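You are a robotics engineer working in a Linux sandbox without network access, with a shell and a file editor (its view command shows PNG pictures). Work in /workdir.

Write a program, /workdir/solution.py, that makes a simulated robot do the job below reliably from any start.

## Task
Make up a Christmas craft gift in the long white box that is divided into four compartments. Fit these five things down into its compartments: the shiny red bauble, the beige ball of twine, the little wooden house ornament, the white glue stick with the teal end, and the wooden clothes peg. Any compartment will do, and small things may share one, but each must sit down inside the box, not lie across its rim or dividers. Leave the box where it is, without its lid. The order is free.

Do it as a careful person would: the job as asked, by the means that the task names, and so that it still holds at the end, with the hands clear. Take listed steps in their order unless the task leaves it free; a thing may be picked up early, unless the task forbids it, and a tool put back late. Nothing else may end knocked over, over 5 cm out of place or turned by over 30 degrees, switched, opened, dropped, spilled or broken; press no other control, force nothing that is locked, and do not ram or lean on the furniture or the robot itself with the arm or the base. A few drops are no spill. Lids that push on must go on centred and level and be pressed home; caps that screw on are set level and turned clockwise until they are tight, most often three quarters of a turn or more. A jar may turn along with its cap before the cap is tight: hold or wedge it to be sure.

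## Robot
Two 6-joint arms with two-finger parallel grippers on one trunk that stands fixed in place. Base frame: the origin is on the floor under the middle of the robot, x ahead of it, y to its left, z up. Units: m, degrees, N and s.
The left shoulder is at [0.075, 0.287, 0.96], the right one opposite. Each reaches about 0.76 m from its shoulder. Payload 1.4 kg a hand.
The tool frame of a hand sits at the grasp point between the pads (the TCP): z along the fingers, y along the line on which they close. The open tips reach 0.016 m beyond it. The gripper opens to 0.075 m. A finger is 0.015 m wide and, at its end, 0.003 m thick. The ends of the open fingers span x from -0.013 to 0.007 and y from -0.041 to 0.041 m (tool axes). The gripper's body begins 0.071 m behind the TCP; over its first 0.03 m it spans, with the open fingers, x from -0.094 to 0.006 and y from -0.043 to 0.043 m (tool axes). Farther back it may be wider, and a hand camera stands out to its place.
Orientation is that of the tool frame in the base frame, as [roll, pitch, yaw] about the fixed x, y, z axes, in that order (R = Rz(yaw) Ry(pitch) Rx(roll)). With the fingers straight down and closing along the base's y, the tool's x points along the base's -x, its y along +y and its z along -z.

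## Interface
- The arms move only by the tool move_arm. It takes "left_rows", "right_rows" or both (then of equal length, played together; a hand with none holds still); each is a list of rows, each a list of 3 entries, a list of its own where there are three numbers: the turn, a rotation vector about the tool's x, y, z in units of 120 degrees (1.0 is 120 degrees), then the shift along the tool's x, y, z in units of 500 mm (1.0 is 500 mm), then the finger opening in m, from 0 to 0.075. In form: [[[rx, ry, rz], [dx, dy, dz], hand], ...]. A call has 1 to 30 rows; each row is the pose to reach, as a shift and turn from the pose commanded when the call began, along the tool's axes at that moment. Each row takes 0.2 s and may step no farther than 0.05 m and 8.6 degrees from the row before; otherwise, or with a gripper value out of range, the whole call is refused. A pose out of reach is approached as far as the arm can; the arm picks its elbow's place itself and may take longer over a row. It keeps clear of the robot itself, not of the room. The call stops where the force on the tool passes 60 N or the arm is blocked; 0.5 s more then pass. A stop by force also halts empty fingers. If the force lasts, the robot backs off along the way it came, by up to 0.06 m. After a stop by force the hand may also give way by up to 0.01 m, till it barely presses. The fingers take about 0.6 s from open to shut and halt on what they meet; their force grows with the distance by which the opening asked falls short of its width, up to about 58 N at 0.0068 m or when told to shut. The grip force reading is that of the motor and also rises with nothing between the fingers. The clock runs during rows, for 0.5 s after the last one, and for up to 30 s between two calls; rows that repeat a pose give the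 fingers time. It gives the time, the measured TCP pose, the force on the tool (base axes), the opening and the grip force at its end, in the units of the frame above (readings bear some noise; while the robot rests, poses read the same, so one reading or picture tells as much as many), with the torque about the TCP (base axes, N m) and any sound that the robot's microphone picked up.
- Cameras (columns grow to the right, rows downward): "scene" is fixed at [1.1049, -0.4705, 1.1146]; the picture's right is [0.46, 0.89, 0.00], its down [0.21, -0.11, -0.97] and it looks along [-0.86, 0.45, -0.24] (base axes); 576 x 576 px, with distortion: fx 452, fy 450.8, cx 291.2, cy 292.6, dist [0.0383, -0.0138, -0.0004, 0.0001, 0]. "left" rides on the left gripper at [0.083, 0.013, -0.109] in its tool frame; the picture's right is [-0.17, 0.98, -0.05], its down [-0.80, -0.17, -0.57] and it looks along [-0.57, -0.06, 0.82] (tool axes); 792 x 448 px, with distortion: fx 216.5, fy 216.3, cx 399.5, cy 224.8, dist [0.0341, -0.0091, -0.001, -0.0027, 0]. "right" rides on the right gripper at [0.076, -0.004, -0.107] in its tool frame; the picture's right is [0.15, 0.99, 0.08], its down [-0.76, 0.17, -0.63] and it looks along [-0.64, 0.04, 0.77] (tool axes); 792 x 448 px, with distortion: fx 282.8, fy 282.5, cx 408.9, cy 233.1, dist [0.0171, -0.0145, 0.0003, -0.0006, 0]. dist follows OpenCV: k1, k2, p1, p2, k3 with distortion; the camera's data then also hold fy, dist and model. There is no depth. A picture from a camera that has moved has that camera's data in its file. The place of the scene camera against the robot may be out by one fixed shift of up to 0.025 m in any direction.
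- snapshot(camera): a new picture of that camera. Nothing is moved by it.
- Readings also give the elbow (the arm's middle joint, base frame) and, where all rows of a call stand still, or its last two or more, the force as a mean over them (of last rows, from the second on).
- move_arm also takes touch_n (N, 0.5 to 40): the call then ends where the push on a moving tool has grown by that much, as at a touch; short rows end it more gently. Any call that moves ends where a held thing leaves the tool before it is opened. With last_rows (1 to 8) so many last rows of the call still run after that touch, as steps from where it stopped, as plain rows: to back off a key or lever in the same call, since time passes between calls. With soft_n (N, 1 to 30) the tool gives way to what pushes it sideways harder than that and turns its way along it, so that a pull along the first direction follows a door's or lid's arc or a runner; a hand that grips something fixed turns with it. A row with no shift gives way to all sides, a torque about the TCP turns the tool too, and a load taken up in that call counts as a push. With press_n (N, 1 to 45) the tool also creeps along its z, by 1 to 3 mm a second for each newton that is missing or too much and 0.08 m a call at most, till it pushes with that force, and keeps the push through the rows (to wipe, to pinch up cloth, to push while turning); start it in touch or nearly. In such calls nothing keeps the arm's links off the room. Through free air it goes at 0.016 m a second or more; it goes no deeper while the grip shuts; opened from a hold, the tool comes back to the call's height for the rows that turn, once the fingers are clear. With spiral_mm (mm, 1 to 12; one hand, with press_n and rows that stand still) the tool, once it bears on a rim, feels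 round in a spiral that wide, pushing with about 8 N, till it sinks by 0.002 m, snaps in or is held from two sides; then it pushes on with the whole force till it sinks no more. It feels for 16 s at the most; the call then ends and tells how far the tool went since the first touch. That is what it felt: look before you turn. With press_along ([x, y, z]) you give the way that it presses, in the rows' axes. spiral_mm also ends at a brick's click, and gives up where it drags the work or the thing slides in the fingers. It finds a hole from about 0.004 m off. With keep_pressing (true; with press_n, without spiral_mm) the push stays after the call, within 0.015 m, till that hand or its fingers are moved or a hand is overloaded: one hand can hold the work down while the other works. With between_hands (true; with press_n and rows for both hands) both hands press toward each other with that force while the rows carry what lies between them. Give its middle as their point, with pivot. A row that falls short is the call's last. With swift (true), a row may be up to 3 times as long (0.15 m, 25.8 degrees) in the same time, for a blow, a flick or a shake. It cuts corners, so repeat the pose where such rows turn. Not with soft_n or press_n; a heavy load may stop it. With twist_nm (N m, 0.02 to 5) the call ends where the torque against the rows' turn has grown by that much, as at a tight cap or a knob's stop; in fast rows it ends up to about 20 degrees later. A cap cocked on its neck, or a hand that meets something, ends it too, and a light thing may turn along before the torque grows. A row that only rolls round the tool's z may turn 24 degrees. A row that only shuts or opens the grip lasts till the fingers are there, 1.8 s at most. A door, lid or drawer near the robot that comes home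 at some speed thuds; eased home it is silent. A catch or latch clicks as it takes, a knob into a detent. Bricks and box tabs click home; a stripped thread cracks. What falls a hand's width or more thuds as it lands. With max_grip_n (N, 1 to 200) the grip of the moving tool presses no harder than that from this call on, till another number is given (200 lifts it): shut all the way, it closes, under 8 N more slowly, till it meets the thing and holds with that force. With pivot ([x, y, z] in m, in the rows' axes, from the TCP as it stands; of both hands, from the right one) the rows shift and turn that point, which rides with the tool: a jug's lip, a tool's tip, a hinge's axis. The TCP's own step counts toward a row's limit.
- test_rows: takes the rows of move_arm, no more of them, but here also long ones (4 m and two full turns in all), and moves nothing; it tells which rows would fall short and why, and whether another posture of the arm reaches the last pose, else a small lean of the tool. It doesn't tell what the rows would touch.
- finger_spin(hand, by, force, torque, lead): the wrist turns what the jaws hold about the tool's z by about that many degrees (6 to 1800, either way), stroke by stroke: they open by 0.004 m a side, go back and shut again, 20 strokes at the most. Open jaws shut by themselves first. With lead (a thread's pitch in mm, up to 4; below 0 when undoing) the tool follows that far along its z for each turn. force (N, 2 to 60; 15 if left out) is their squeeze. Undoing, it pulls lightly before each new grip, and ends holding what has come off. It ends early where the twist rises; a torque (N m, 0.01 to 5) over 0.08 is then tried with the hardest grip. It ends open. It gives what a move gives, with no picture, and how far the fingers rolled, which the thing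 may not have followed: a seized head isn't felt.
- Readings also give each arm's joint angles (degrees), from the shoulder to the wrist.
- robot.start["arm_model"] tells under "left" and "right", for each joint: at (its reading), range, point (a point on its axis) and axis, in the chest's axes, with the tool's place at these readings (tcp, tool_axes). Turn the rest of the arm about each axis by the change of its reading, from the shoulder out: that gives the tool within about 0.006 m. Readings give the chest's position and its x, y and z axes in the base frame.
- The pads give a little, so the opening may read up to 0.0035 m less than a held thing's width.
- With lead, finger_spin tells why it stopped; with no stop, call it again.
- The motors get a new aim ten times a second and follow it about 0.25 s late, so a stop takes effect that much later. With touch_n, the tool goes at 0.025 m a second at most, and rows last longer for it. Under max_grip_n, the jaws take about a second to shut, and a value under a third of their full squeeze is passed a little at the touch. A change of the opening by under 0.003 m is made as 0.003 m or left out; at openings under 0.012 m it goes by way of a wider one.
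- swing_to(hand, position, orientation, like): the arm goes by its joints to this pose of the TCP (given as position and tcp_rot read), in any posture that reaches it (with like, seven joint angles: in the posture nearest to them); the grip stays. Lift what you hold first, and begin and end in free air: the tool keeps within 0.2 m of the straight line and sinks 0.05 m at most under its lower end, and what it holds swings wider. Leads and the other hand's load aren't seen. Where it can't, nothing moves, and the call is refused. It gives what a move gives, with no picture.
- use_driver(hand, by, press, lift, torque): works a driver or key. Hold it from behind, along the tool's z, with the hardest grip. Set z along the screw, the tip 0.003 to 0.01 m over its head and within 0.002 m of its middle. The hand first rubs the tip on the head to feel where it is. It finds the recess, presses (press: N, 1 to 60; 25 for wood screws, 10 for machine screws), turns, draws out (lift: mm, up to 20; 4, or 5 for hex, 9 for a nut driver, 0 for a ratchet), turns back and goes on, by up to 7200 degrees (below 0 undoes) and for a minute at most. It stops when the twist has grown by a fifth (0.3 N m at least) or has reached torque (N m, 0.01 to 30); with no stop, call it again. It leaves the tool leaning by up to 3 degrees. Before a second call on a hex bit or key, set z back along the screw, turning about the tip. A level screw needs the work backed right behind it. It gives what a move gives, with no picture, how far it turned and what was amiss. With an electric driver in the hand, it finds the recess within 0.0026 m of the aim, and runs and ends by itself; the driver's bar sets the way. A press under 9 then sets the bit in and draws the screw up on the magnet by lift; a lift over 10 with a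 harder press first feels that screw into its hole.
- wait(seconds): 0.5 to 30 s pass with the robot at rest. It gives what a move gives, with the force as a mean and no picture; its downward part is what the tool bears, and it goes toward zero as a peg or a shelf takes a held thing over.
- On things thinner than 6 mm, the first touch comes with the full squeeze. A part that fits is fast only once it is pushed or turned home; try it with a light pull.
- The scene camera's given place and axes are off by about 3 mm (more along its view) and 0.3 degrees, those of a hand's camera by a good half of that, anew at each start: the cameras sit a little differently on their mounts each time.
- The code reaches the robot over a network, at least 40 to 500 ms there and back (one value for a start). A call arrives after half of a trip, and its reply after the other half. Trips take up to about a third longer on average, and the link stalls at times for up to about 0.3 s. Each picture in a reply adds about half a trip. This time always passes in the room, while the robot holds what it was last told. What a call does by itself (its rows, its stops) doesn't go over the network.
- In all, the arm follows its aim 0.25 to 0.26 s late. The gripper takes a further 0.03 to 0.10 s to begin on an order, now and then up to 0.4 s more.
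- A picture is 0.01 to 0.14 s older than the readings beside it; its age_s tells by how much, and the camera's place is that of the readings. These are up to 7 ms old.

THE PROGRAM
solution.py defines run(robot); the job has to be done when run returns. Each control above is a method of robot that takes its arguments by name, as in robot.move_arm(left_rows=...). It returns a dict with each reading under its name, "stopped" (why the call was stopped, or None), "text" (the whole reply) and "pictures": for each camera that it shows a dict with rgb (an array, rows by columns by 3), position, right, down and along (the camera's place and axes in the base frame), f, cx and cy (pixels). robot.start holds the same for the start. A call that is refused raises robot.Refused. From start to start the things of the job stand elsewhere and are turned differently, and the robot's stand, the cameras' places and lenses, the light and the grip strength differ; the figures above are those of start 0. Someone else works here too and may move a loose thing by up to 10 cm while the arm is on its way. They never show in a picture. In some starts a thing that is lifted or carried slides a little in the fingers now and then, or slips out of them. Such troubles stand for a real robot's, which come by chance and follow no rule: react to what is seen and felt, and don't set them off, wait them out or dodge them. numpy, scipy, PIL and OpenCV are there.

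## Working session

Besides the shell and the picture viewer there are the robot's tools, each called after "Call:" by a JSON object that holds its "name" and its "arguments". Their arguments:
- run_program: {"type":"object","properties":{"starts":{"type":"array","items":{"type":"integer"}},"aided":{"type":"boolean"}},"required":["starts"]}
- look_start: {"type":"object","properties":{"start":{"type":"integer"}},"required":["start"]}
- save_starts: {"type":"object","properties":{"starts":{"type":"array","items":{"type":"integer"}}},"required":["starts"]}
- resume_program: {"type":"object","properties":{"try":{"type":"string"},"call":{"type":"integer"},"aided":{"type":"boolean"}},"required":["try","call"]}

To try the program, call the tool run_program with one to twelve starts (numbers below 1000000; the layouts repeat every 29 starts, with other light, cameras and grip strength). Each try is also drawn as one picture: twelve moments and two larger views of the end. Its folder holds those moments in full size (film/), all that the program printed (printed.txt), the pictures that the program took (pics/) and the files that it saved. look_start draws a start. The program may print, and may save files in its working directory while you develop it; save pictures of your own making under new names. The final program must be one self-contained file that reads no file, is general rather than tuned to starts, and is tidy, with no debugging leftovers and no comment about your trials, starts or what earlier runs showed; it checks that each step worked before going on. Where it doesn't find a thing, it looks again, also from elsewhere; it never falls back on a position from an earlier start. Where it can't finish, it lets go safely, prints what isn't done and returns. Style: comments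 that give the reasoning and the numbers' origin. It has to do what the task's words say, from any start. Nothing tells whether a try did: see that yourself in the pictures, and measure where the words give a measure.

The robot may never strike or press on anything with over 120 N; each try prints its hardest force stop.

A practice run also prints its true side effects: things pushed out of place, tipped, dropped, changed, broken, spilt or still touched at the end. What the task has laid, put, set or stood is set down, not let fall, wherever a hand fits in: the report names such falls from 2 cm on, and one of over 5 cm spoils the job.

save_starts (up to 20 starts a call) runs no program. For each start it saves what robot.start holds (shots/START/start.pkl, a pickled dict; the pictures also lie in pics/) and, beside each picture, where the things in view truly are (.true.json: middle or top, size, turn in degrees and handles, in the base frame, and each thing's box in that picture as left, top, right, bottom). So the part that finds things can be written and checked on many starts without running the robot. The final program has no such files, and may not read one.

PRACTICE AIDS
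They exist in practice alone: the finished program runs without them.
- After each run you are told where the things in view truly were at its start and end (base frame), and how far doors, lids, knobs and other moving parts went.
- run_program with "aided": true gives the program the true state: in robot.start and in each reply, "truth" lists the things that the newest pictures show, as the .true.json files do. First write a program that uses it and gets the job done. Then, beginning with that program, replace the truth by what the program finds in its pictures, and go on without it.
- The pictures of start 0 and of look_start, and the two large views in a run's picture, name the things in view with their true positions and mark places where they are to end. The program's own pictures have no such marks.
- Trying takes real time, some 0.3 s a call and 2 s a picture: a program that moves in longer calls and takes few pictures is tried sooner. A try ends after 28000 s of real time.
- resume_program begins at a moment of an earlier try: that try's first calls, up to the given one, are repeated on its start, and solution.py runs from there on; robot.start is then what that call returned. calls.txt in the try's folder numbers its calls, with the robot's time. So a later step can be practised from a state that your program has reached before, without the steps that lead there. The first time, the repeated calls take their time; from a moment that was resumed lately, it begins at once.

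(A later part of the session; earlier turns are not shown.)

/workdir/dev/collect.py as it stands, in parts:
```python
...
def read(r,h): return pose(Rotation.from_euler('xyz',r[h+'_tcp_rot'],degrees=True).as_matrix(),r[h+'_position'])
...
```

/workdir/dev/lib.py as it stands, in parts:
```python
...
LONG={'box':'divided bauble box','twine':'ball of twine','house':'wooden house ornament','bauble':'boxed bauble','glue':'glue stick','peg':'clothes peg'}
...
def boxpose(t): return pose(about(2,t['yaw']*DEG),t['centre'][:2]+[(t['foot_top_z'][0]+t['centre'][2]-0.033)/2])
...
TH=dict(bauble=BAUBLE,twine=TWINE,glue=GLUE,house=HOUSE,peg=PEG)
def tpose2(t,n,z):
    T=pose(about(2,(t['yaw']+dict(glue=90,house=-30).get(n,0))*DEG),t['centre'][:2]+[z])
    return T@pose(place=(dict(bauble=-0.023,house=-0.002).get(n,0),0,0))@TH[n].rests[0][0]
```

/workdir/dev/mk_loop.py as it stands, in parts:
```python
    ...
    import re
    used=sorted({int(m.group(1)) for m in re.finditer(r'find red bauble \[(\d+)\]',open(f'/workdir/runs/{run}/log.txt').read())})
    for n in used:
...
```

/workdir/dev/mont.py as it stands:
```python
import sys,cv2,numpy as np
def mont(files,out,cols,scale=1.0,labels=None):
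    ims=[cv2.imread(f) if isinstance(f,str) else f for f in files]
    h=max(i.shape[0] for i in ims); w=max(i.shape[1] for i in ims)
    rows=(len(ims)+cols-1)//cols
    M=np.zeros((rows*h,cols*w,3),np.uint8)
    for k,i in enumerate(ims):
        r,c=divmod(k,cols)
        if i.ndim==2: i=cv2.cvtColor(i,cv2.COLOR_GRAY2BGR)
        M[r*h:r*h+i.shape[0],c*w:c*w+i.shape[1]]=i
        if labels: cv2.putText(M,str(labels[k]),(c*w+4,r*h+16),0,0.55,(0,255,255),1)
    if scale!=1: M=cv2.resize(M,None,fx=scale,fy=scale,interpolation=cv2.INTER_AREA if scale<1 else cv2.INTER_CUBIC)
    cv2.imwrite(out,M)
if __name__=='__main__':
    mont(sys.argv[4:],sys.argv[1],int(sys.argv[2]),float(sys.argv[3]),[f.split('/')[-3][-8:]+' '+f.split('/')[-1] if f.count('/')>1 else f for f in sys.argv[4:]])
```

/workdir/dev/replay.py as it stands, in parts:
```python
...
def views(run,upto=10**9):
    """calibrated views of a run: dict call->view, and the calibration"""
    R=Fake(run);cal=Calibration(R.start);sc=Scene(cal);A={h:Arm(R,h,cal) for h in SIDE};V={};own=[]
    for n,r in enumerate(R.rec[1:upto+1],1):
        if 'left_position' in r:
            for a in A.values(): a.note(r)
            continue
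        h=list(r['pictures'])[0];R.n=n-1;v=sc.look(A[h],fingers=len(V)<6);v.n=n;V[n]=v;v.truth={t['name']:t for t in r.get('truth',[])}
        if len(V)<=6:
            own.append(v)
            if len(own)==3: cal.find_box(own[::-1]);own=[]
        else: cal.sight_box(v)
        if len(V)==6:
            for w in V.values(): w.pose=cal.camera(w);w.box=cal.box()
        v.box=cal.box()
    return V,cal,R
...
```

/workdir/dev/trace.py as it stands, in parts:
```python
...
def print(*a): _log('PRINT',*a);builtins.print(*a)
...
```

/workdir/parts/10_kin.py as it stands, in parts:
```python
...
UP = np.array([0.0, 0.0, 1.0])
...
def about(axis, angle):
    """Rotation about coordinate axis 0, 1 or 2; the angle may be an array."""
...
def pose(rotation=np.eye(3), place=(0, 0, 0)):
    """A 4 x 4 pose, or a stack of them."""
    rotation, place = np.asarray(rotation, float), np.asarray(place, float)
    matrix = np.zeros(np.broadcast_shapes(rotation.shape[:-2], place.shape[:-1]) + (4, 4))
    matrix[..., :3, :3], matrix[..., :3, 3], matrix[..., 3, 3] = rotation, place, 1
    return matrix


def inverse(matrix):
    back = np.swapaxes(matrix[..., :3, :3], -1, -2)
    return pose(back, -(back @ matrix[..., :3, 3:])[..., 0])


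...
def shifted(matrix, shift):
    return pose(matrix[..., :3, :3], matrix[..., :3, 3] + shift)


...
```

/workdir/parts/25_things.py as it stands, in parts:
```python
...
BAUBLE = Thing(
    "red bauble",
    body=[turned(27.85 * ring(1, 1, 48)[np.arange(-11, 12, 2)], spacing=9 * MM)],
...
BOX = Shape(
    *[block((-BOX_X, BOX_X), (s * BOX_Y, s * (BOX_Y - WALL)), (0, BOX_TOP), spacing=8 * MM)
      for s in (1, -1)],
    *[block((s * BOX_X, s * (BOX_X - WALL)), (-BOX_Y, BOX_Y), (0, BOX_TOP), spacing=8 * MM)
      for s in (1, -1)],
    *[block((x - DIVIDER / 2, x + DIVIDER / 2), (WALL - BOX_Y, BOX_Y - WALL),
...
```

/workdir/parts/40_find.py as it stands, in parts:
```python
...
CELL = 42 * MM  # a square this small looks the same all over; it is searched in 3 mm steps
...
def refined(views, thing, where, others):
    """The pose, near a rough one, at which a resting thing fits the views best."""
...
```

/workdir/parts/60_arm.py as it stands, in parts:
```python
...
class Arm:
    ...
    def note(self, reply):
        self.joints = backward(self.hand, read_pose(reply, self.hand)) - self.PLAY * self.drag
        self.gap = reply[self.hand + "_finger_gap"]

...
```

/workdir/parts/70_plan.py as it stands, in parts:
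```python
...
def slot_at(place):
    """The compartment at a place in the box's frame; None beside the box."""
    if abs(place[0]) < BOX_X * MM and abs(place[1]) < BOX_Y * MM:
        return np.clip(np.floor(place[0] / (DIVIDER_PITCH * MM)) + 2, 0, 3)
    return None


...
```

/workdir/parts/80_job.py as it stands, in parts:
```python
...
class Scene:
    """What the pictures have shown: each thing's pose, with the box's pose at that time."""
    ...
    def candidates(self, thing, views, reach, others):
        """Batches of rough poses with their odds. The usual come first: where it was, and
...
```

Call:
{"name": "run_program", "arguments": {"starts": [5,13,25,8,9,10,12,14], "aided": true}}

```text
start 5: the program ran to its end; ended at 421 s after 226 calls; force stops 0; side effects: none; picture: runs/014_start5/film.png
truly, at the start (base frame, m): boxed bauble middle [0.378, -0.33, 0.791], turned -97.0 degrees; divided bauble box middle [0.476, -0.086, 0.793], turned 8.0 degrees; ball of twine middle [0.397, 0.159, 0.79], turned 134.0 degrees; wooden house ornament middle [0.578, 0.118, 0.806], turned 150.0 degrees; glue stick middle [0.522, -0.362, 0.772], turned -100.0 degrees; clothes peg middle [0.32, -0.238, 0.765], turned -173.0 degrees; green fold-out ornament cover middle [0.611, -0.35, 0.762], turned to -0.0 degrees (shut 0.0, open 355.0); small green fold-out paper ornament middle [0.604, -0.372, 0.761], turned -148.0 degrees; right table drawer middle [0.485, -0.359, 0.654], slid to 0.0 (shut 0.0, open 0.32)
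truly, at the end (base frame, m): boxed bauble middle [0.446, -0.097, 0.785], turned 174.0 degrees; divided bauble box middle [0.479, -0.086, 0.793], turned 9.0 degrees; ball of twine middle [0.579, -0.077, 0.794], turned 70.0 degrees; wooden house ornament middle [0.392, -0.106, 0.81], turned 125.0 degrees; glue stick middle [0.516, -0.081, 0.777], turned 9.0 degrees
truly, parts that move: green fold-out ornament cover turns from 0 (shut) to 355 (open) degrees: -0 at the start, -0 to -0 on the way, -0 at the end; right table drawer slides from 0 (shut) to 320 (open) mm: 0 at the start, 0 to 0 on the way, 0 at the end; left table drawer slides from 0 (shut) to 320 (open) mm: 0 at the start, 0 to 0 on the way, 0 at the end
All five things sit in the box's compartments.

start 13: the program ran to its end; ended at 373 s after 232 calls; force stops 0; side effects: none; picture: runs/014_start13/film.png
truly, at the start (base frame, m): boxed bauble middle [0.448, -0.266, 0.783], turned -92.0 degrees; divided bauble box middle [0.626, -0.064, 0.785], turned -178.0 degrees; ball of twine middle [0.427, 0.277, 0.781], turned -159.0 degrees; wooden house ornament middle [0.63, 0.107, 0.798], turned 73.0 degrees; glue stick middle [0.58, -0.285, 0.764], turned -74.0 degrees; clothes peg middle [0.495, -0.189, 0.757], turned 162.0 degrees
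truly, at the end (base frame, m): boxed bauble middle [0.655, -0.057, 0.785], turned -132.0 degrees; divided bauble box middle [0.628, -0.067, 0.785], turned -177.0 degrees; ball of twine middle [0.596, -0.095, 0.785], turned 128.0 degrees; wooden house ornament middle [0.538, -0.058, 0.801], turned 113.0 degrees; glue stick middle [0.544, -0.075, 0.768], turned 180.0 degrees
truly, parts that move: left table drawer slides from 0 (shut) to 320 (open) mm: 0 at the start, 0 to 0 on the way, 0 at the end; right table drawer slides from 0 (shut) to 320 (open) mm: 0 at the start, 0 to 0 on the way, 0 at the end; green fold-out ornament cover turns from 0 (shut) to 355 (open) degrees: -0 at the start, -0 to -0 on the way, -0 at the end; brown fold-out ornament cover turns from 0 (shut) to 355 (open) degrees: 354.7 at the start, 354.7 to 354.7 on the way, 354.7 at the end
All five things sit in the box's compartments.

start 25: the program ran to its end; ended at 428 s after 248 calls; force stops 0; side effects: none; picture: runs/014_start25/film.png
truly, at the start (base frame, m): boxed bauble middle [0.483, -0.215, 0.786], turned -86.0 degrees; divided bauble box middle [0.6, 0.057, 0.787], turned 160.0 degrees; ball of twine middle [0.51, 0.353, 0.784], turned -70.0 degrees; wooden house ornament middle [0.474, 0.256, 0.8], turned -153.0 degrees; glue stick middle [0.613, -0.234, 0.766], turned -86.0 degrees; clothes peg middle [0.406, -0.075, 0.759], turned -90.0 degrees
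truly, at the end (base frame, m): boxed bauble middle [0.567, 0.067, 0.782], turned -12.0 degrees; divided bauble box middle [0.6, 0.055, 0.787], turned 160.0 degrees; ball of twine middle [0.629, 0.036, 0.788], turned 168.0 degrees; wooden house ornament middle [0.494, 0.113, 0.813], turned 99.0 degrees; glue stick middle [0.515, 0.081, 0.771], turned 154.0 degrees; clothes peg middle [0.502, 0.093, 0.763], turned 63.0 degrees
truly, parts that move: left table drawer slides from 0 (shut) to 320 (open) mm: 0 at the start, 0 to 0 on the way, 0 at the end; green fold-out ornament cover turns from 0 (shut) to 355 (open) degrees: -0 at the start, -0 to -0 on the way, -0 at the end; right table drawer slides from 0 (shut) to 320 (open) mm: 0 at the start, 0 to 0 on the way, 0 at the end; brown fold-out ornament cover turns from 0 (shut) to 355 (open) degrees: 354.7 at the start, 354.7 to 354.7 on the way, 354.7 at the end
The ball of twine: it is not where it was.
The ball of twine: it is not where it was.
The ball of twine: it is not where it was.
The ball of twine: it is not where it was.
All five things sit in the box's compartments.

start 8: the program ran to its end; ended at 420 s after 268 calls; force stops 0; side effects: none; picture: runs/014_start8/film.png
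truly, at the start (base frame, m): boxed bauble middle [0.415, -0.211, 0.799], turned -90.0 degrees; divided bauble box middle [0.517, 0.05, 0.801], turned 167.0 degrees; ball of twine middle [0.383, 0.287, 0.798], turned -53.0 degrees; wooden house ornament middle [0.649, 0.223, 0.814], turned -99.0 degrees; glue stick middle [0.559, -0.239, 0.78], turned -94.0 degrees; clothes peg middle [0.332, -0.06, 0.773], turned 106.0 degrees
truly, at the end (base frame, m): boxed bauble middle [0.435, 0.072, 0.797], turned 162.0 degrees; divided bauble box middle [0.528, 0.046, 0.801], turned 166.0 degrees; ball of twine middle [0.624, 0.015, 0.802], turned 29.0 degrees; wooden house ornament middle [0.552, 0.029, 0.818], turned -77.0 degrees; glue stick middle [0.494, 0.05, 0.784], turned -7.0 degrees; clothes peg middle [0.574, 0.023, 0.777], turned 76.0 degrees; gift card middle [0.637, 0.553, 0.768], turned -90.0 degrees; left table drawer middle [0.523, 0.373, 0.661], slid to 0.0 (shut 0.0, open 0.32)
truly, parts that move: left table drawer slides from 0 (shut) to 320 (open) mm: 0 at the start, 0 to 0 on the way, 0 at the end; green fold-out ornament cover turns from 0 (shut) to 355 (open) degrees: -0 at the start, -0 to -0 on the way, -0 at the end; right table drawer slides from 0 (shut) to 320 (open) mm: 0 at the start, 0 to 0 on the way, 0 at the end; brown fold-out ornament cover turns from 0 (shut) to 355 (open) degrees: 354.7 at the start, 354.7 to 354.7 on the way, 354.7 at the end
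The glue stick: the right arm stopped: stopped in row 3 (right hand): the held thing left the tool; the commanded pose is now the measured one.
The ball of twine: it is not where it was.
All five things sit in the box's compartments.

start 9: the program ran to its end; ended at 435 s after 225 calls; force stops 0; side effects: none; picture: runs/014_start9/film.png
truly, at the start (base frame, m): boxed bauble middle [0.403, -0.267, 0.789], turned -94.0 degrees; divided bauble box middle [0.515, -0.052, 0.791], turned 83.0 degrees; ball of twine middle [0.414, 0.292, 0.788], turned -134.0 degrees; wooden house ornament middle [0.519, 0.286, 0.804], turned 90.0 degrees; glue stick middle [0.532, -0.287, 0.77], turned -100.0 degrees; clothes peg middle [0.375, -0.154, 0.763], turned 154.0 degrees; green fold-out ornament cover middle [0.633, -0.284, 0.76], turned to -0.0 degrees (shut 0.0, open 355.0); small green fold-out paper ornament middle [0.632, -0.308, 0.759], turned -130.0 degrees; right table drawer middle [0.512, -0.292, 0.651], slid to 0.0 (shut 0.0, open 0.32)
truly, at the end (base frame, m): boxed bauble middle [0.508, -0.025, 0.792], turned 78.0 degrees; divided bauble box middle [0.515, -0.053, 0.791], turned 83.0 degrees; ball of twine middle [0.533, 0.045, 0.792], turned 173.0 degrees; wooden house ornament middle [0.519, 0.286, 0.804], turned 90.0 degrees; glue stick middle [0.501, -0.159, 0.774], turned -97.0 degrees; clothes peg middle [0.507, -0.008, 0.767], turned 174.0 degrees
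truly, parts that move: green fold-out ornament cover turns from 0 (shut) to 355 (open) degrees: -0 at the start, -0 to -0 on the way, -0 at the end; right table drawer slides from 0 (shut) to 320 (open) mm: 0 at the start, 0 to 0 on the way, 0 at the end; left table drawer slides from 0 (shut) to 320 (open) mm: 0 at the start, 0 to 0 on the way, 0 at the end; brown fold-out ornament cover turns from 0 (shut) to 355 (open) degrees: 354.7 at the start, 354.7 to 354.7 on the way, 354.7 at the end
The clothes peg: it is not where it was.
The clothes peg: the fingers did not get down beside it.
The wooden house: it is not where it was.
All five things sit in the box's compartments.

start 10: the program ran to its end; ended at 419 s after 217 calls; force stops 0; side effects: none; picture: runs/014_start10/film.png
truly, at the start (base frame, m): boxed bauble middle [0.473, -0.249, 0.794], turned -89.0 degrees; divided bauble box middle [0.502, -0.036, 0.795], turned 93.0 degrees; ball of twine middle [0.592, 0.147, 0.792], turned 156.0 degrees; wooden house ornament middle [0.601, 0.303, 0.808], turned 103.0 degrees; glue stick middle [0.605, -0.258, 0.774], turned -102.0 degrees; clothes peg middle [0.403, -0.234, 0.767], turned -92.0 degrees
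truly, at the end (base frame, m): boxed bauble middle [0.509, -0.068, 0.798], turned -156.0 degrees; divided bauble box middle [0.502, -0.04, 0.795], turned 93.0 degrees; ball of twine middle [0.491, 0.061, 0.796], turned 106.0 degrees; wooden house ornament middle [0.491, -0.006, 0.812], turned 34.0 degrees; glue stick middle [0.506, -0.14, 0.779], turned -87.0 degrees; clothes peg middle [0.482, -0.091, 0.771], turned -11.0 degrees
truly, parts that move: left table drawer slides from 0 (shut) to 320 (open) mm: 0 at the start, 0 to 0 on the way, 0 at the end; right table drawer slides from 0 (shut) to 320 (open) mm: 0 at the start, 0 to 0 on the way, 0 at the end; green fold-out ornament cover turns from 0 (shut) to 355 (open) degrees: -0 at the start, -0 to -0 on the way, -0 at the end
All five things sit in the box's compartments.

start 12: the program ran to its end; ended at 500 s after 301 calls; force stops 0; side effects: none; picture: runs/014_start12/film.png
truly, at the start (base frame, m): boxed bauble middle [0.423, -0.311, 0.797], turned -95.0 degrees; divided bauble box middle [0.556, -0.135, 0.799], turned 3.0 degrees; ball of twine middle [0.472, 0.144, 0.796], turned 47.0 degrees; wooden house ornament middle [0.68, 0.048, 0.812], turned 38.0 degrees; glue stick middle [0.546, -0.334, 0.778], turned -80.0 degrees; clothes peg middle [0.354, -0.203, 0.771], turned 60.0 degrees; right table drawer middle [0.531, -0.336, 0.66], slid to 0.0 (shut 0.0, open 0.32)
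truly, at the end (base frame, m): boxed bauble middle [0.603, -0.131, 0.805], turned 9.0 degrees; divided bauble box middle [0.56, -0.136, 0.799], turned 3.0 degrees; ball of twine middle [0.471, 0.15, 0.796], turned 45.0 degrees; wooden house ornament middle [0.475, -0.123, 0.816], turned -71.0 degrees; glue stick middle [0.523, -0.138, 0.783], turned 3.0 degrees; clothes peg middle [0.451, -0.151, 0.775], turned -80.0 degrees
truly, parts that move: right table drawer slides from 0 (shut) to 320 (open) mm: 0 at the start, 0 to 0 on the way, 0 at the end; left table drawer slides from 0 (shut) to 320 (open) mm: 0 at the start, 0 to 0 on the way, 0 at the end; green fold-out ornament cover turns from 0 (shut) to 355 (open) degrees: -0 at the start, -0 to -0 on the way, -0 at the end; brown fold-out ornament cover turns from 0 (shut) to 355 (open) degrees: 354.7 at the start, 354.7 to 354.7 on the way, 354.7 at the end
The ball of twine: it is not where it was.
The ball of twine: it did not go down into its compartment.
The ball of twine: it is not where it was.
The ball of twine: it is not where it was.
The ball of twine: it is not where it was.
The ball of twine: it is not where it was.
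Not done: the ball of twine is not in the box.

start 14: the program ran to its end; ended at 583 s after 277 calls; force stops 0; side effects: none; picture: runs/014_start14/film.png
truly, at the start (base frame, m): boxed bauble middle [0.433, -0.224, 0.783], turned -94.0 degrees; divided bauble box middle [0.537, -0.064, 0.784], turned -177.0 degrees; ball of twine middle [0.509, 0.354, 0.781], turned -133.0 degrees; wooden house ornament middle [0.605, 0.18, 0.797], turned 113.0 degrees; glue stick middle [0.557, -0.247, 0.763], turned -79.0 degrees; clothes peg middle [0.357, -0.228, 0.756], turned -97.0 degrees
truly, at the end (base frame, m): boxed bauble middle [0.631, -0.059, 0.784], turned -16.0 degrees; divided bauble box middle [0.536, -0.064, 0.784], turned -178.0 degrees; ball of twine middle [0.436, -0.067, 0.785], turned -119.0 degrees; wooden house ornament middle [0.491, -0.05, 0.801], turned 122.0 degrees; glue stick middle [0.576, -0.065, 0.768], turned -1.0 degrees; clothes peg middle [0.515, -0.083, 0.76], turned 91.0 degrees
truly, parts that move: left table drawer slides from 0 (shut) to 320 (open) mm: 0 at the start, 0 to 0 on the way, 0 at the end; right table drawer slides from 0 (shut) to 320 (open) mm: 0 at the start, 0 to 0 on the way, 0 at the end; green fold-out ornament cover turns from 0 (shut) to 355 (open) degrees: -0 at the start, -0 to -0 on the way, -0 at the end; brown fold-out ornament cover turns from 0 (shut) to 355 (open) degrees: 354.7 at the start, 354.7 to 354.7 on the way, 354.7 at the end
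The clothes peg: it is not where it was.
The wooden house: it is not where it was.
All five things sit in the box's compartments.
```

```bash
cd /workdir && f(){ grep -E "$2" runs/014_start$1/log.txt | sed 's/  */ /g; s/\[ /[/g; s/\. / /g; s/\.\]/]/g' | cut -c1-${3:-150}; echo; }; f 9 "find wooden|find clothes|PRINT"; f 12 "find ball|PRINT"; f 25 "find ball|PRINT"; f 14 "find wooden|find clothes|PRINT"
```

```text
[14 26s] find wooden house [7, 5, 3, 14, 12, 10] () -> 0.79 [-231.1 -23.4 26.7] rpy[0 0 -93] 21s
[14 26s] find clothes peg [7, 5, 3, 14, 12, 10] () -> 0.90 [-118.2 126.6 4 ] rpy[0 0 71] 12s
[16 58s] find clothes peg [16] (0.02,) -> 1.13 [-118.6 126.2 4 ] rpy[0 0 71] 0s
[16 58s] find clothes peg [16] (0.02,) -> 1.13 [-118.6 126.2 4 ] rpy[0 0 71] 0s
[23 66s] find clothes peg [23] (0.02,) -> 0.18 [-118.2 126.4 4 ] rpy[0 0 71] 0s
[23 66s] PRINT The clothes peg: it is not where it was.
[27 72s] find clothes peg [27] (0.042, 0.75) -> 0.00 [-118.3 126.2 4 ] rpy[0 0 71] 1s
[27 72s] find clothes peg [27] (0.126, 0.75) -> 0.64 [-118.3 126.2 4 ] rpy[0 0 71] 3s
[29 77s] find clothes peg [29] (0.042, 0.75) -> 0.00 [-118.6 126.3 4 ] rpy[0 0 71] 0s
[29 77s] find clothes peg [29] (0.126, 0.75) -> 1.20 [-37.1 143.9 4 ] rpy[0 0 65] 1s
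[31 100s] find clothes peg [31] (0.02,) -> 1.15 [-37.4 143.4 4 ] rpy[0 0 65] 0s
[31 100s] find clothes peg [31] (0.02,) -> 1.15 [-37.4 143.4 4 ] rpy[0 0 65] 0s
[38 112s] find clothes peg [38] (0.02,) -> 1.11 [-36.4 147.9 4 ] rpy[0 0 66] 0s
[38 112s] find clothes peg [31, 38] (0.02,) -> 0.58 [-36.4 147.9 4 ] rpy[0 0 66] 1s
[47 121s] PRINT The clothes peg: the fingers did not get down beside it.
[51 127s] find clothes peg [51] (0.042, 0.75) -> 1.14 [-36.1 145 4 ] rpy[0 0 65] 0s
[53 149s] find clothes peg [53] (0.02,) -> 1.14 [-37.1 143.5 4 ] rpy[0 0 65] 0s
[53 149s] find clothes peg [53] (0.02,) -> 1.14 [-36.7 144.6 4 ] rpy[0 0 65] 0s
[60 158s] find clothes peg [60] (0.02,) -> 1.11 [-35.3 143.8 4 ] rpy[0 0 64] 0s
[60 158s] find clothes peg [53, 60] (0.02,) -> 1.12 [-35.3 144.3 4 ] rpy[0 0 65] 0s
[90 191s] find clothes peg [90] (0.042, 0.75) -> 1.04 [41 10.9 8 ] rpy[0 0 89] 0s
[217 393s] find wooden house [217] (0.02,) -> 0.23 [-229.8 -23 26.7] rpy[0 0 -93] 0s
[217 393s] PRINT The wooden house: it is not where it was.
[220 397s] find wooden house [220] (0.042, 0.75) -> 0.38 [-229.4 -22.7 26.7] rpy[0 0 -93] 1s
[220 397s] find wooden house [220] (0.126, 0.75) -> 0.68 [-229.4 -22.7 26.7] rpy[0 0 -93] 3s
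[222 403s] find wooden house [222] (0.042, 0.75) -> 0.38 [-229.4 -23 26.7] rpy[0 0 -93] 1s
[222 403s] find wooden house [222] (0.126, 0.75) -> 0.72 [-229.4 -23 26.7] rpy[0 0 -93] 3s
[224 410s] find wooden house [224] (0.042, 0.75) -> 0.35 [-229.5 -22.8 26.7] rpy[0 0 -93] 1s
[224 410s] find wooden house [224] (0.126, 0.75) -> 0.72 [-229.5 -22.8 26.7] rpy[0 0 -93] 3s
[224 410s] find wooden house [220, 222, 224] (0.168,) -> 0.70 [-74.1 51.7 30.4] rpy[-0 0 -174] 17s
[225 435s] PRINT All five things sit in the box's compartments.

[14 40s] find ball of twine [7, 5, 3, 14, 12, 10] () -> 1.01 [-70.3 282.3 30.1] rpy[-0 -0 -1] 3s
[138 273s] find ball of twine [138] (0.02,) -> 0.66 [-70.8 280.6 32.8] rpy[0 -0 -2] 0s
[138 273s] find ball of twine [138] (0.02,) -> 0.69 [-71.1 279.8 33.1] rpy[0 -0 -3] 0s
[144 279s] find ball of twine [144] (0.02,) -> 0.43 [-71.1 279.8 33.1] rpy[0 -0 -3] 0s
[144 279s] PRINT The ball of twine: it is not where it was.
[147 283s] find ball of twine [147] (0.042, 0.75) -> 0.81 [-73.4 279.4 32.1] rpy[-0 0 7] 0s
[149 292s] find ball of twine [149] (0.02,) -> 0.63 [-70.8 286.5 30.4] rpy[0 0 -3] 0s
[149 292s] find ball of twine [149] (0.02,) -> 0.63 [-70.7 286.1 30.6] rpy[0 -0 -3] 0s
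[153 296s] find ball of twine [153] (0.02,) -> 0.52 [-69.4 283.3 30.8] rpy[0 -0 -1] 0s
[153 296s] find ball of twine [149, 153] (0.02,) -> 0.58 [-70.4 281.3 31.6] rpy[0 -0 4] 0s
[207 350s] PRINT The ball of twine: it did not go down into its compartment.
[223 368s] find ball of twine [223] (0.042, 0.75) -> 0.94 [-70.7 288.7 31 ] rpy[0 0 -8] 0s
[225 377s] find ball of twine [225] (0.02,) -> 0.64 [-73.3 294.1 30.6] rpy[0 -0 -7] 0s
[225 377s] find ball of twine [225] (0.02,) -> 0.68 [-74.3 291.4 31.9] rpy[0 -0 -3] 0s
[230 382s] find ball of twine [230] (0.02,) -> 0.36 [-74.3 291.4 31.9] rpy[0 -0 -3] 0s
[230 382s] PRINT The ball of twine: it is not where it was.
[233 386s] find ball of twine [233] (0.042, 0.75) -> 0.97 [-72.1 289.1 31.3] rpy[0 -0 -2] 0s
[235 394s] find ball of twine [235] (0.02,) -> 0.62 [-74.8 288.8 32.5] rpy[0 -0 -1] 0s
[235 394s] find ball of twine [235] (0.02,) -> 0.63 [-74.9 288.6 32.7] rpy[0 -0 -2] 0s
[241 400s] find ball of twine [241] (0.02,) -> 0.38 [-74.9 288.6 32.7] rpy[0 -0 -2] 0s
[241 400s] PRINT The ball of twine: it is not where it was.
[244 404s] find ball of twine [244] (0.042, 0.75) -> 1.05 [-74.2 286.7 33.6] rpy[-0 -0 -3] 0s
[246 412s] find ball of twine [246] (0.02,) -> 0.54 [-72.9 294.1 30.2] rpy[0 -0 -5] 0s
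[246 412s] find ball of twine [246] (0.02,) -> 0.57 [-73.2 294.5 30.1] rpy[0 0 -5] 0s
[251 418s] find ball of twine [251] (0.02,) -> 0.42 [-73.2 294.5 30.1] rpy[0 0 -5] 0s
[251 418s] PRINT The ball of twine: it is not where it was.
[254 423s] find ball of twine [254] (0.042, 0.75) -> 0.98 [-72.6 288.1 31.8] rpy[-0 -0 -1] 0s
[256 433s] find ball of twine [256] (0.02,) -> 0.63 [-71.1 294.5 29.6] rpy[0 -0 0] 0s
[256 433s] find ball of twine [256] (0.02,) -> 0.60 [-70.6 295.3 29.1] rpy[0 -0 2] 0s
[261 438s] find ball of twine [261] (0.02,) -> 0.34 [-70.6 295.3 29.1] rpy[0 -0 2] 0s
[261 438s] PRINT The ball of twine: it is not where it was.
[264 442s] find ball of twine [264] (0.042, 0.75) -> 0.96 [-72.9 288.7 32 ] rpy[0 -0 -3] 0s
[301 500s] PRINT Not done: the ball of twine is not in the box.

[13 23s] find ball of twine [6, 4, 2, 13, 11, 9] () -> 0.84 [-185.9 247.3 31.2] rpy[0 -0 19] 3s
[128 255s] find ball of twine [128] (0.02,) -> 0.57 [-187.2 250.6 29.3] rpy[0 0 22] 0s
[128 255s] find ball of twine [128] (0.02,) -> 0.58 [-187.5 250.8 29.1] rpy[0 0 20] 0s
[132 259s] find ball of twine [132] (0.02,) -> 0.40 [-187.5 250.8 29.1] rpy[0 0 20] 0s
[132 259s] PRINT The ball of twine: it is not where it was.
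[135 264s] find ball of twine [135] (0.042, 0.75) -> 0.98 [-185.3 246.8 29.5] rpy[-0 -0 20] 0s
[137 274s] find ball of twine [137] (0.02,) -> 0.56 [-187.2 250.6 29.4] rpy[0 0 22] 0s
[137 274s] find ball of twine [137] (0.02,) -> 0.57 [-187 250.3 29.5] rpy[0 0 20] 0s
[142 278s] find ball of twine [142] (0.02,) -> 0.37 [-187 250.3 29.5] rpy[0 0 20] 0s
[142 278s] PRINT The ball of twine: it is not where it was.
[145 283s] find ball of twine [145] (0.042, 0.75) -> 1.16 [-185.9 246.4 29.8] rpy[-0 -0 21] 0s
[147 293s] find ball of twine [147] (0.02,) -> 0.56 [-186.7 250.7 29.2] rpy[0 -0 20] 0s
[147 293s] find ball of twine [147] (0.02,) -> 0.57 [-186.6 250.5 29.3] rpy[0 -0 20] 0s
[154 299s] find ball of twine [154] (0.02,) -> 0.48 [-186.6 250.5 29.3] rpy[0 -0 20] 0s
[154 299s] PRINT The ball of twine: it is not where it was.
[157 304s] find ball of twine [157] (0.042, 0.75) -> 0.98 [-185.2 246.5 29.5] rpy[-0 -0 21] 0s
[159 314s] find ball of twine [159] (0.02,) -> 0.64 [-186.7 251.8 29.6] rpy[0 0 23] 0s
[159 314s] find ball of twine [159] (0.02,) -> 0.64 [-186.7 251.8 29.6] rpy[0 0 22] 0s
[163 318s] find ball of twine [163] (0.02,) -> 0.39 [-186.7 251.8 29.6] rpy[0 0 22] 0s
[163 318s] PRINT The ball of twine: it is not where it was.
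[166 323s] find ball of twine [166] (0.042, 0.75) -> 1.14 [-185.9 246.8 30.1] rpy[-0 -0 18] 0s
[168 332s] find ball of twine [168] (0.02,) -> 0.64 [-188.1 252.1 28.5] rpy[0 0 17] 0s
[168 332s] find ball of twine [168] (0.02,) -> 0.65 [-188 252.1 28.5] rpy[0 0 21] 0s
[172 336s] find ball of twine [172] (0.02,) -> 0.51 [-184.9 247.2 29.6] rpy[-0 0 21] 0s
[172 336s] find ball of twine [168, 172] (0.02,) -> 0.51 [-185 247.3 29.5] rpy[-0 0 21] 0s
[202 372s] find ball of twine [202] (0.042, 0.75) -> 1.24 [33.2 -8.3 34.6] rpy[-0 0 17] 0s
[248 428s] PRINT All five things sit in the box's compartments.

[13 37s] find wooden house [6, 4, 2, 13, 11, 9] () -> 0.80 [-15.1 -186.1 27.1] rpy[0 0 -171] 22s
[17 73s] find clothes peg [6, 4, 2, 13, 11, 9] () -> 1.02 [-186.3 -156.4 4 ] rpy[0 0 -100] 11s
[19 107s] find clothes peg [19] (0.02,) -> 1.07 [-186.3 -155.7 4 ] rpy[0 0 -100] 0s
[19 107s] find clothes peg [19] (0.02,) -> 1.07 [-186.3 -155.7 4 ] rpy[0 0 -100] 0s
[26 117s] find clothes peg [26] (0.02,) -> 0.08 [-186.3 -155.7 4 ] rpy[0 0 -100] 0s
[26 117s] PRINT The clothes peg: it is not where it was.
[30 123s] find clothes peg [30] (0.042, 0.75) -> 1.09 [-172.2 -218.4 4 ] rpy[0 0 -99] 0s
[32 144s] find clothes peg [32] (0.02,) -> 1.07 [-171.1 -217.9 4 ] rpy[0 0 -100] 0s
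[32 144s] find clothes peg [32] (0.02,) -> 1.07 [-171.1 -217.9 4 ] rpy[0 0 -100] 0s
[39 153s] find clothes peg [39] (0.02,) -> 1.10 [-170.6 -218 4 ] rpy[0 0 -99] 0s
[39 153s] find clothes peg [32, 39] (0.02,) -> 1.07 [-170.6 -218 4 ] rpy[0 0 -99] 0s
[70 194s] find clothes peg [70] (0.042, 0.75) -> 0.99 [-22.6 -19.7 8 ] rpy[0 0 89] 0s
[208 430s] find wooden house [208] (0.02,) -> 0.25 [-13.6 -186.2 27.1] rpy[0 0 -171] 0s
[208 430s] PRINT The wooden house: it is not where it was.
[211 434s] find wooden house [211] (0.042, 0.75) -> 0.30 [-13.6 -186.2 27.1] rpy[0 0 -171] 1s
[211 434s] find wooden house [211] (0.126, 0.75) -> 0.46 [-13.6 -186.2 27.1] rpy[0 0 -171] 3s
[213 440s] find wooden house [213] (0.042, 0.75) -> 0.36 [-14.2 -186.9 27.1] rpy[0 0 -171] 1s
[213 440s] find wooden house [213] (0.126, 0.75) -> 0.64 [-14.2 -186.9 27.1] rpy[0 0 -171] 4s
[215 448s] find wooden house [215] (0.042, 0.75) -> 0.35 [-14.3 -186.5 27.1] rpy[0 0 -171] 1s
[215 448s] find wooden house [215] (0.126, 0.75) -> 0.62 [-14.3 -186.5 27.1] rpy[0 0 -171] 3s
[215 448s] find wooden house [211, 213, 215] (0.168,) -> 0.41 [-14.3 -186.5 27.1] rpy[0 0 -171] 14s
[229 490s] find wooden house [222, 220, 218, 229, 227, 225] () -> 0.79 [80.7 237.4 27.8] rpy[0 0 77] 22s
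[232 526s] find wooden house [232] (0.02,) -> 0.92 [79.5 238.4 27.9] rpy[0 0 80] 0s
[232 526s] find wooden house [232] (0.02,) -> 0.92 [79.3 238.4 28.1] rpy[0 0 79] 0s
[237 531s] find wooden house [237] (0.02,) -> 0.92 [78.8 238.3 28.4] rpy[0 0 81] 0s
[237 531s] find wooden house [232, 237] (0.02,) -> 0.93 [79.1 238.4 27.9] rpy[0 0 82] 0s
[276 577s] find wooden house [276] (0.042, 0.75) -> 1.31 [-44.7 13.1 32 ] rpy[-0 0 90] 0s
[277 583s] PRINT All five things sit in the box's compartments.
```

```bash
cd /workdir && python dev/mont.py /tmp/m.png 3 0.5 runs/014_start9/f220.jpg runs/014_start9/f224.jpg runs/014_start14/f211.jpg runs/014_start12/f144.jpg runs/014_start12/f149.jpg runs/014_start12/f147.jpg runs/014_start25/f132.jpg runs/014_start25/f128.jpg runs/014_start14/f237.jpg
```

```text
(no output)
```

View /tmp/m.png

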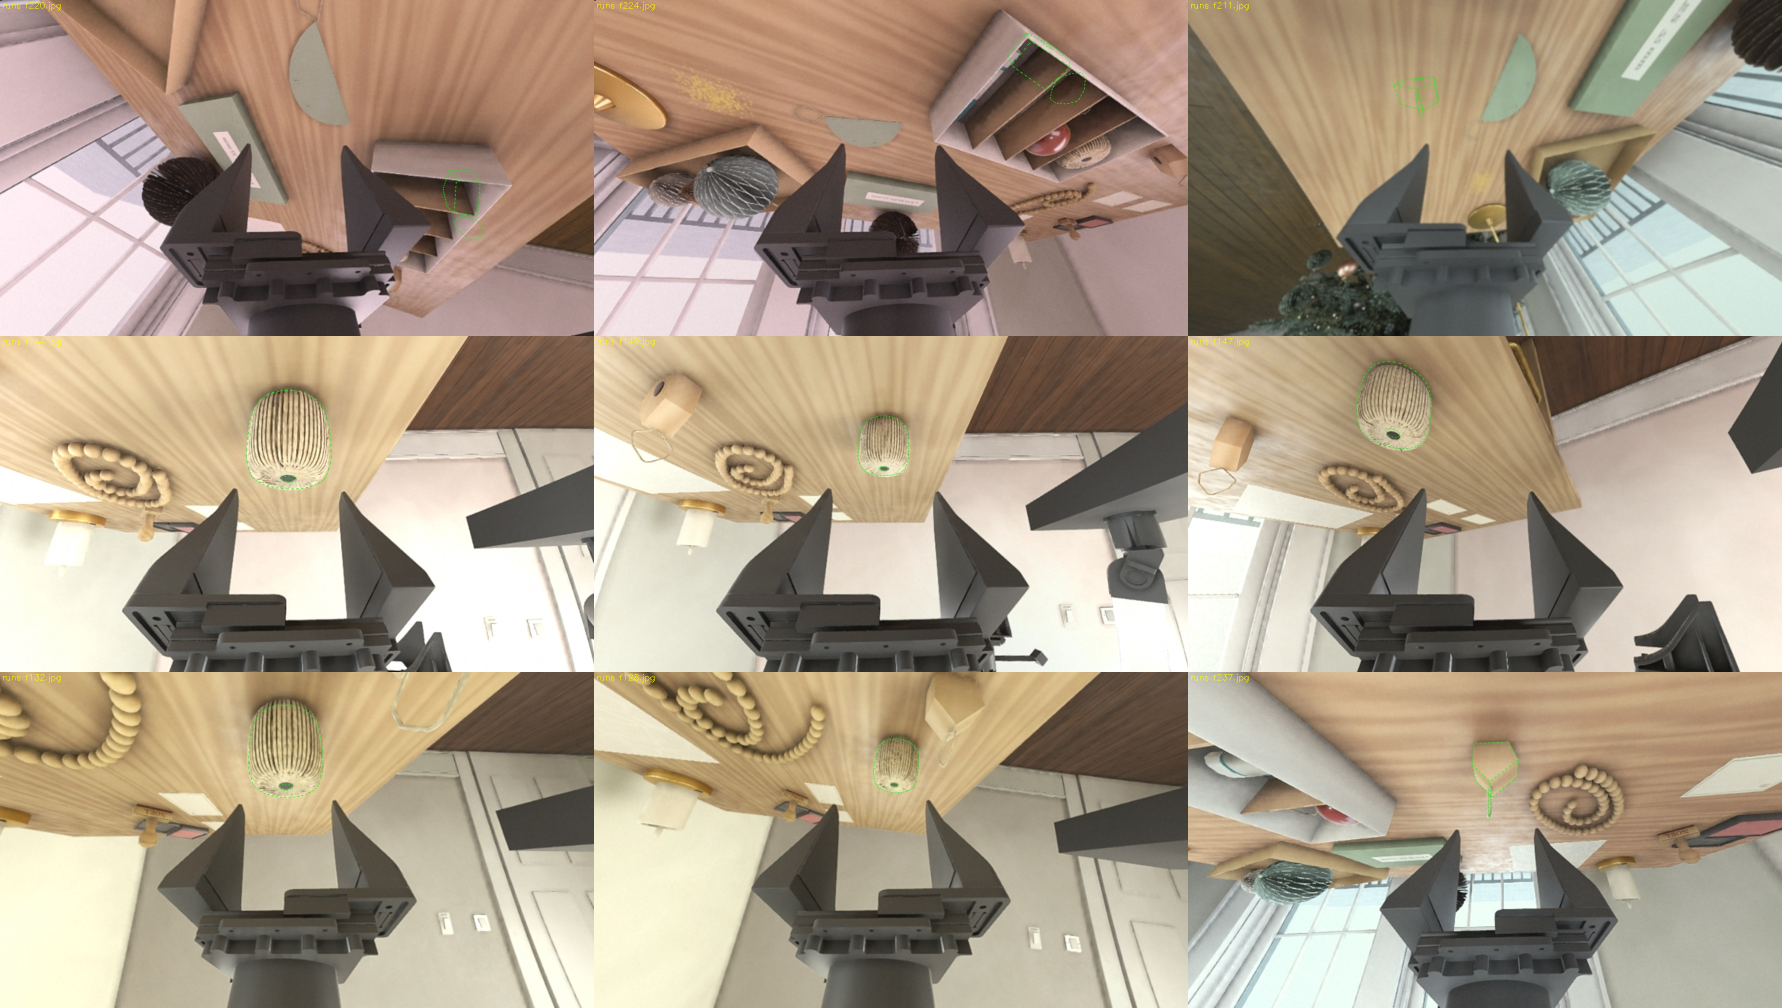

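```bash
cd /workdir && ls runs/*/rec.pkl | tr '\n' ' '; cat > dev/mk_cand.py <<'E'
from replay import *
import re
NAME={'red bauble':'bauble','ball of twine':'twine','wooden house':'house','glue stick':'glue','clothes peg':'peg'}
os.makedirs('/workdir/dev/cand',exist_ok=True)
for run in sys.argv[1:]:
  try:
    V,cal,R=views(run);OUT=[];ks=sorted(V)
    if 'truth' not in R.start: continue
    def truth_at(n):
        t={t['name']:t for t in R.start['truth']}
        for k in ks:
            if k<=n:t.update(V[k].truth)
        B=boxpose(t[LONG['box']])
        if B[:3,0]@V[n].box[:3,0]<0: B=B@pose(about(2,np.pi))
        o={}
        for nm in TH:
            T=V[n].box@inverse(B)@tpose2(t[LONG[nm]],nm,B[2,3]);o[nm]=shifted(T,UP*.004*(slot_at((inverse(V[n].box)@T)[:3,3]) is not None))
        return o
    jobs=[(nm,ks[:6],None) for nm in TH]
    jobs+=sorted({(NAME[m.group(1)],(int(m.group(2)),),3*CELL) for m in re.finditer(r'find ([a-z ]+) \[(\d+)\]',open(f'/workdir/runs/{run}/log.txt').read()) if int(m.group(2)) in V})
    cnt=Counter()
    for nm,ids,reach in jobs:
        cnt[nm]+=1
        if cnt[nm]>6: continue
        th=TH[nm];vs=[V[k] for k in ids];box=vs[-1].box;tr=truth_at(ids[-1])
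        class C:
            def box(s): return box
        sc=Scene(C());oth=[(BOX,box)];cs=[]
        if reach: sc.note(th,tr[nm])
        for b,(odds,poses) in enumerate(sc.candidates(th,vs,reach,oth)):
            cs+=[(b,refined(vs,th,w,oth)) for w in poses]
            if nm!='house' or b>=(4 if reach else 1): break
        cs.append((-1,refined(vs,th,tr[nm],oth)))
        OUT.append((nm,ids,box,tr,cs))
    pickle.dump(({k:(R.rec[k]['pictures'][v.hand],v.pose,v.usable) for k,v in V.items()},OUT),open(f'/workdir/dev/cand/{run}.pkl','wb'));print(run,len(OUT),flush=True)
  except Exception as e: print(run,repr(e),flush=True)
E
cd dev; (python mk_cand.py 014_start{9,14,12,25,5,13,8,10} > /tmp/a.log & python mk_cand.py 012_start{3,4,6,7,11,15,18} 011_start{1,2} >/tmp/b.log; wait) 2>&1 | tail; cat /tmp/a.log /tmp/b.log
```

```text
runs/007_start0/rec.pkl runs/008_start0/rec.pkl runs/008_start1/rec.pkl runs/008_start3/rec.pkl runs/011_start1/rec.pkl runs/011_start11/rec.pkl runs/011_start2/rec.pkl runs/011_start3/rec.pkl runs/011_start4/rec.pkl runs/011_start5/rec.pkl runs/011_start6/rec.pkl runs/011_start7/rec.pkl runs/012_start11/rec.pkl runs/012_start15/rec.pkl runs/012_start18/rec.pkl runs/012_start3/rec.pkl runs/012_start4/rec.pkl runs/012_start6/rec.pkl runs/012_start7/rec.pkl runs/014_start10/rec.pkl runs/014_start12/rec.pkl runs/014_start13/rec.pkl runs/014_start14/rec.pkl runs/014_start25/rec.pkl runs/014_start5/rec.pkl runs/014_start8/rec.pkl runs/014_start9/rec.pkl 
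Still running in the background as job /tmp/bash_jobs.1000/e62226340069 (pid 6907).
```

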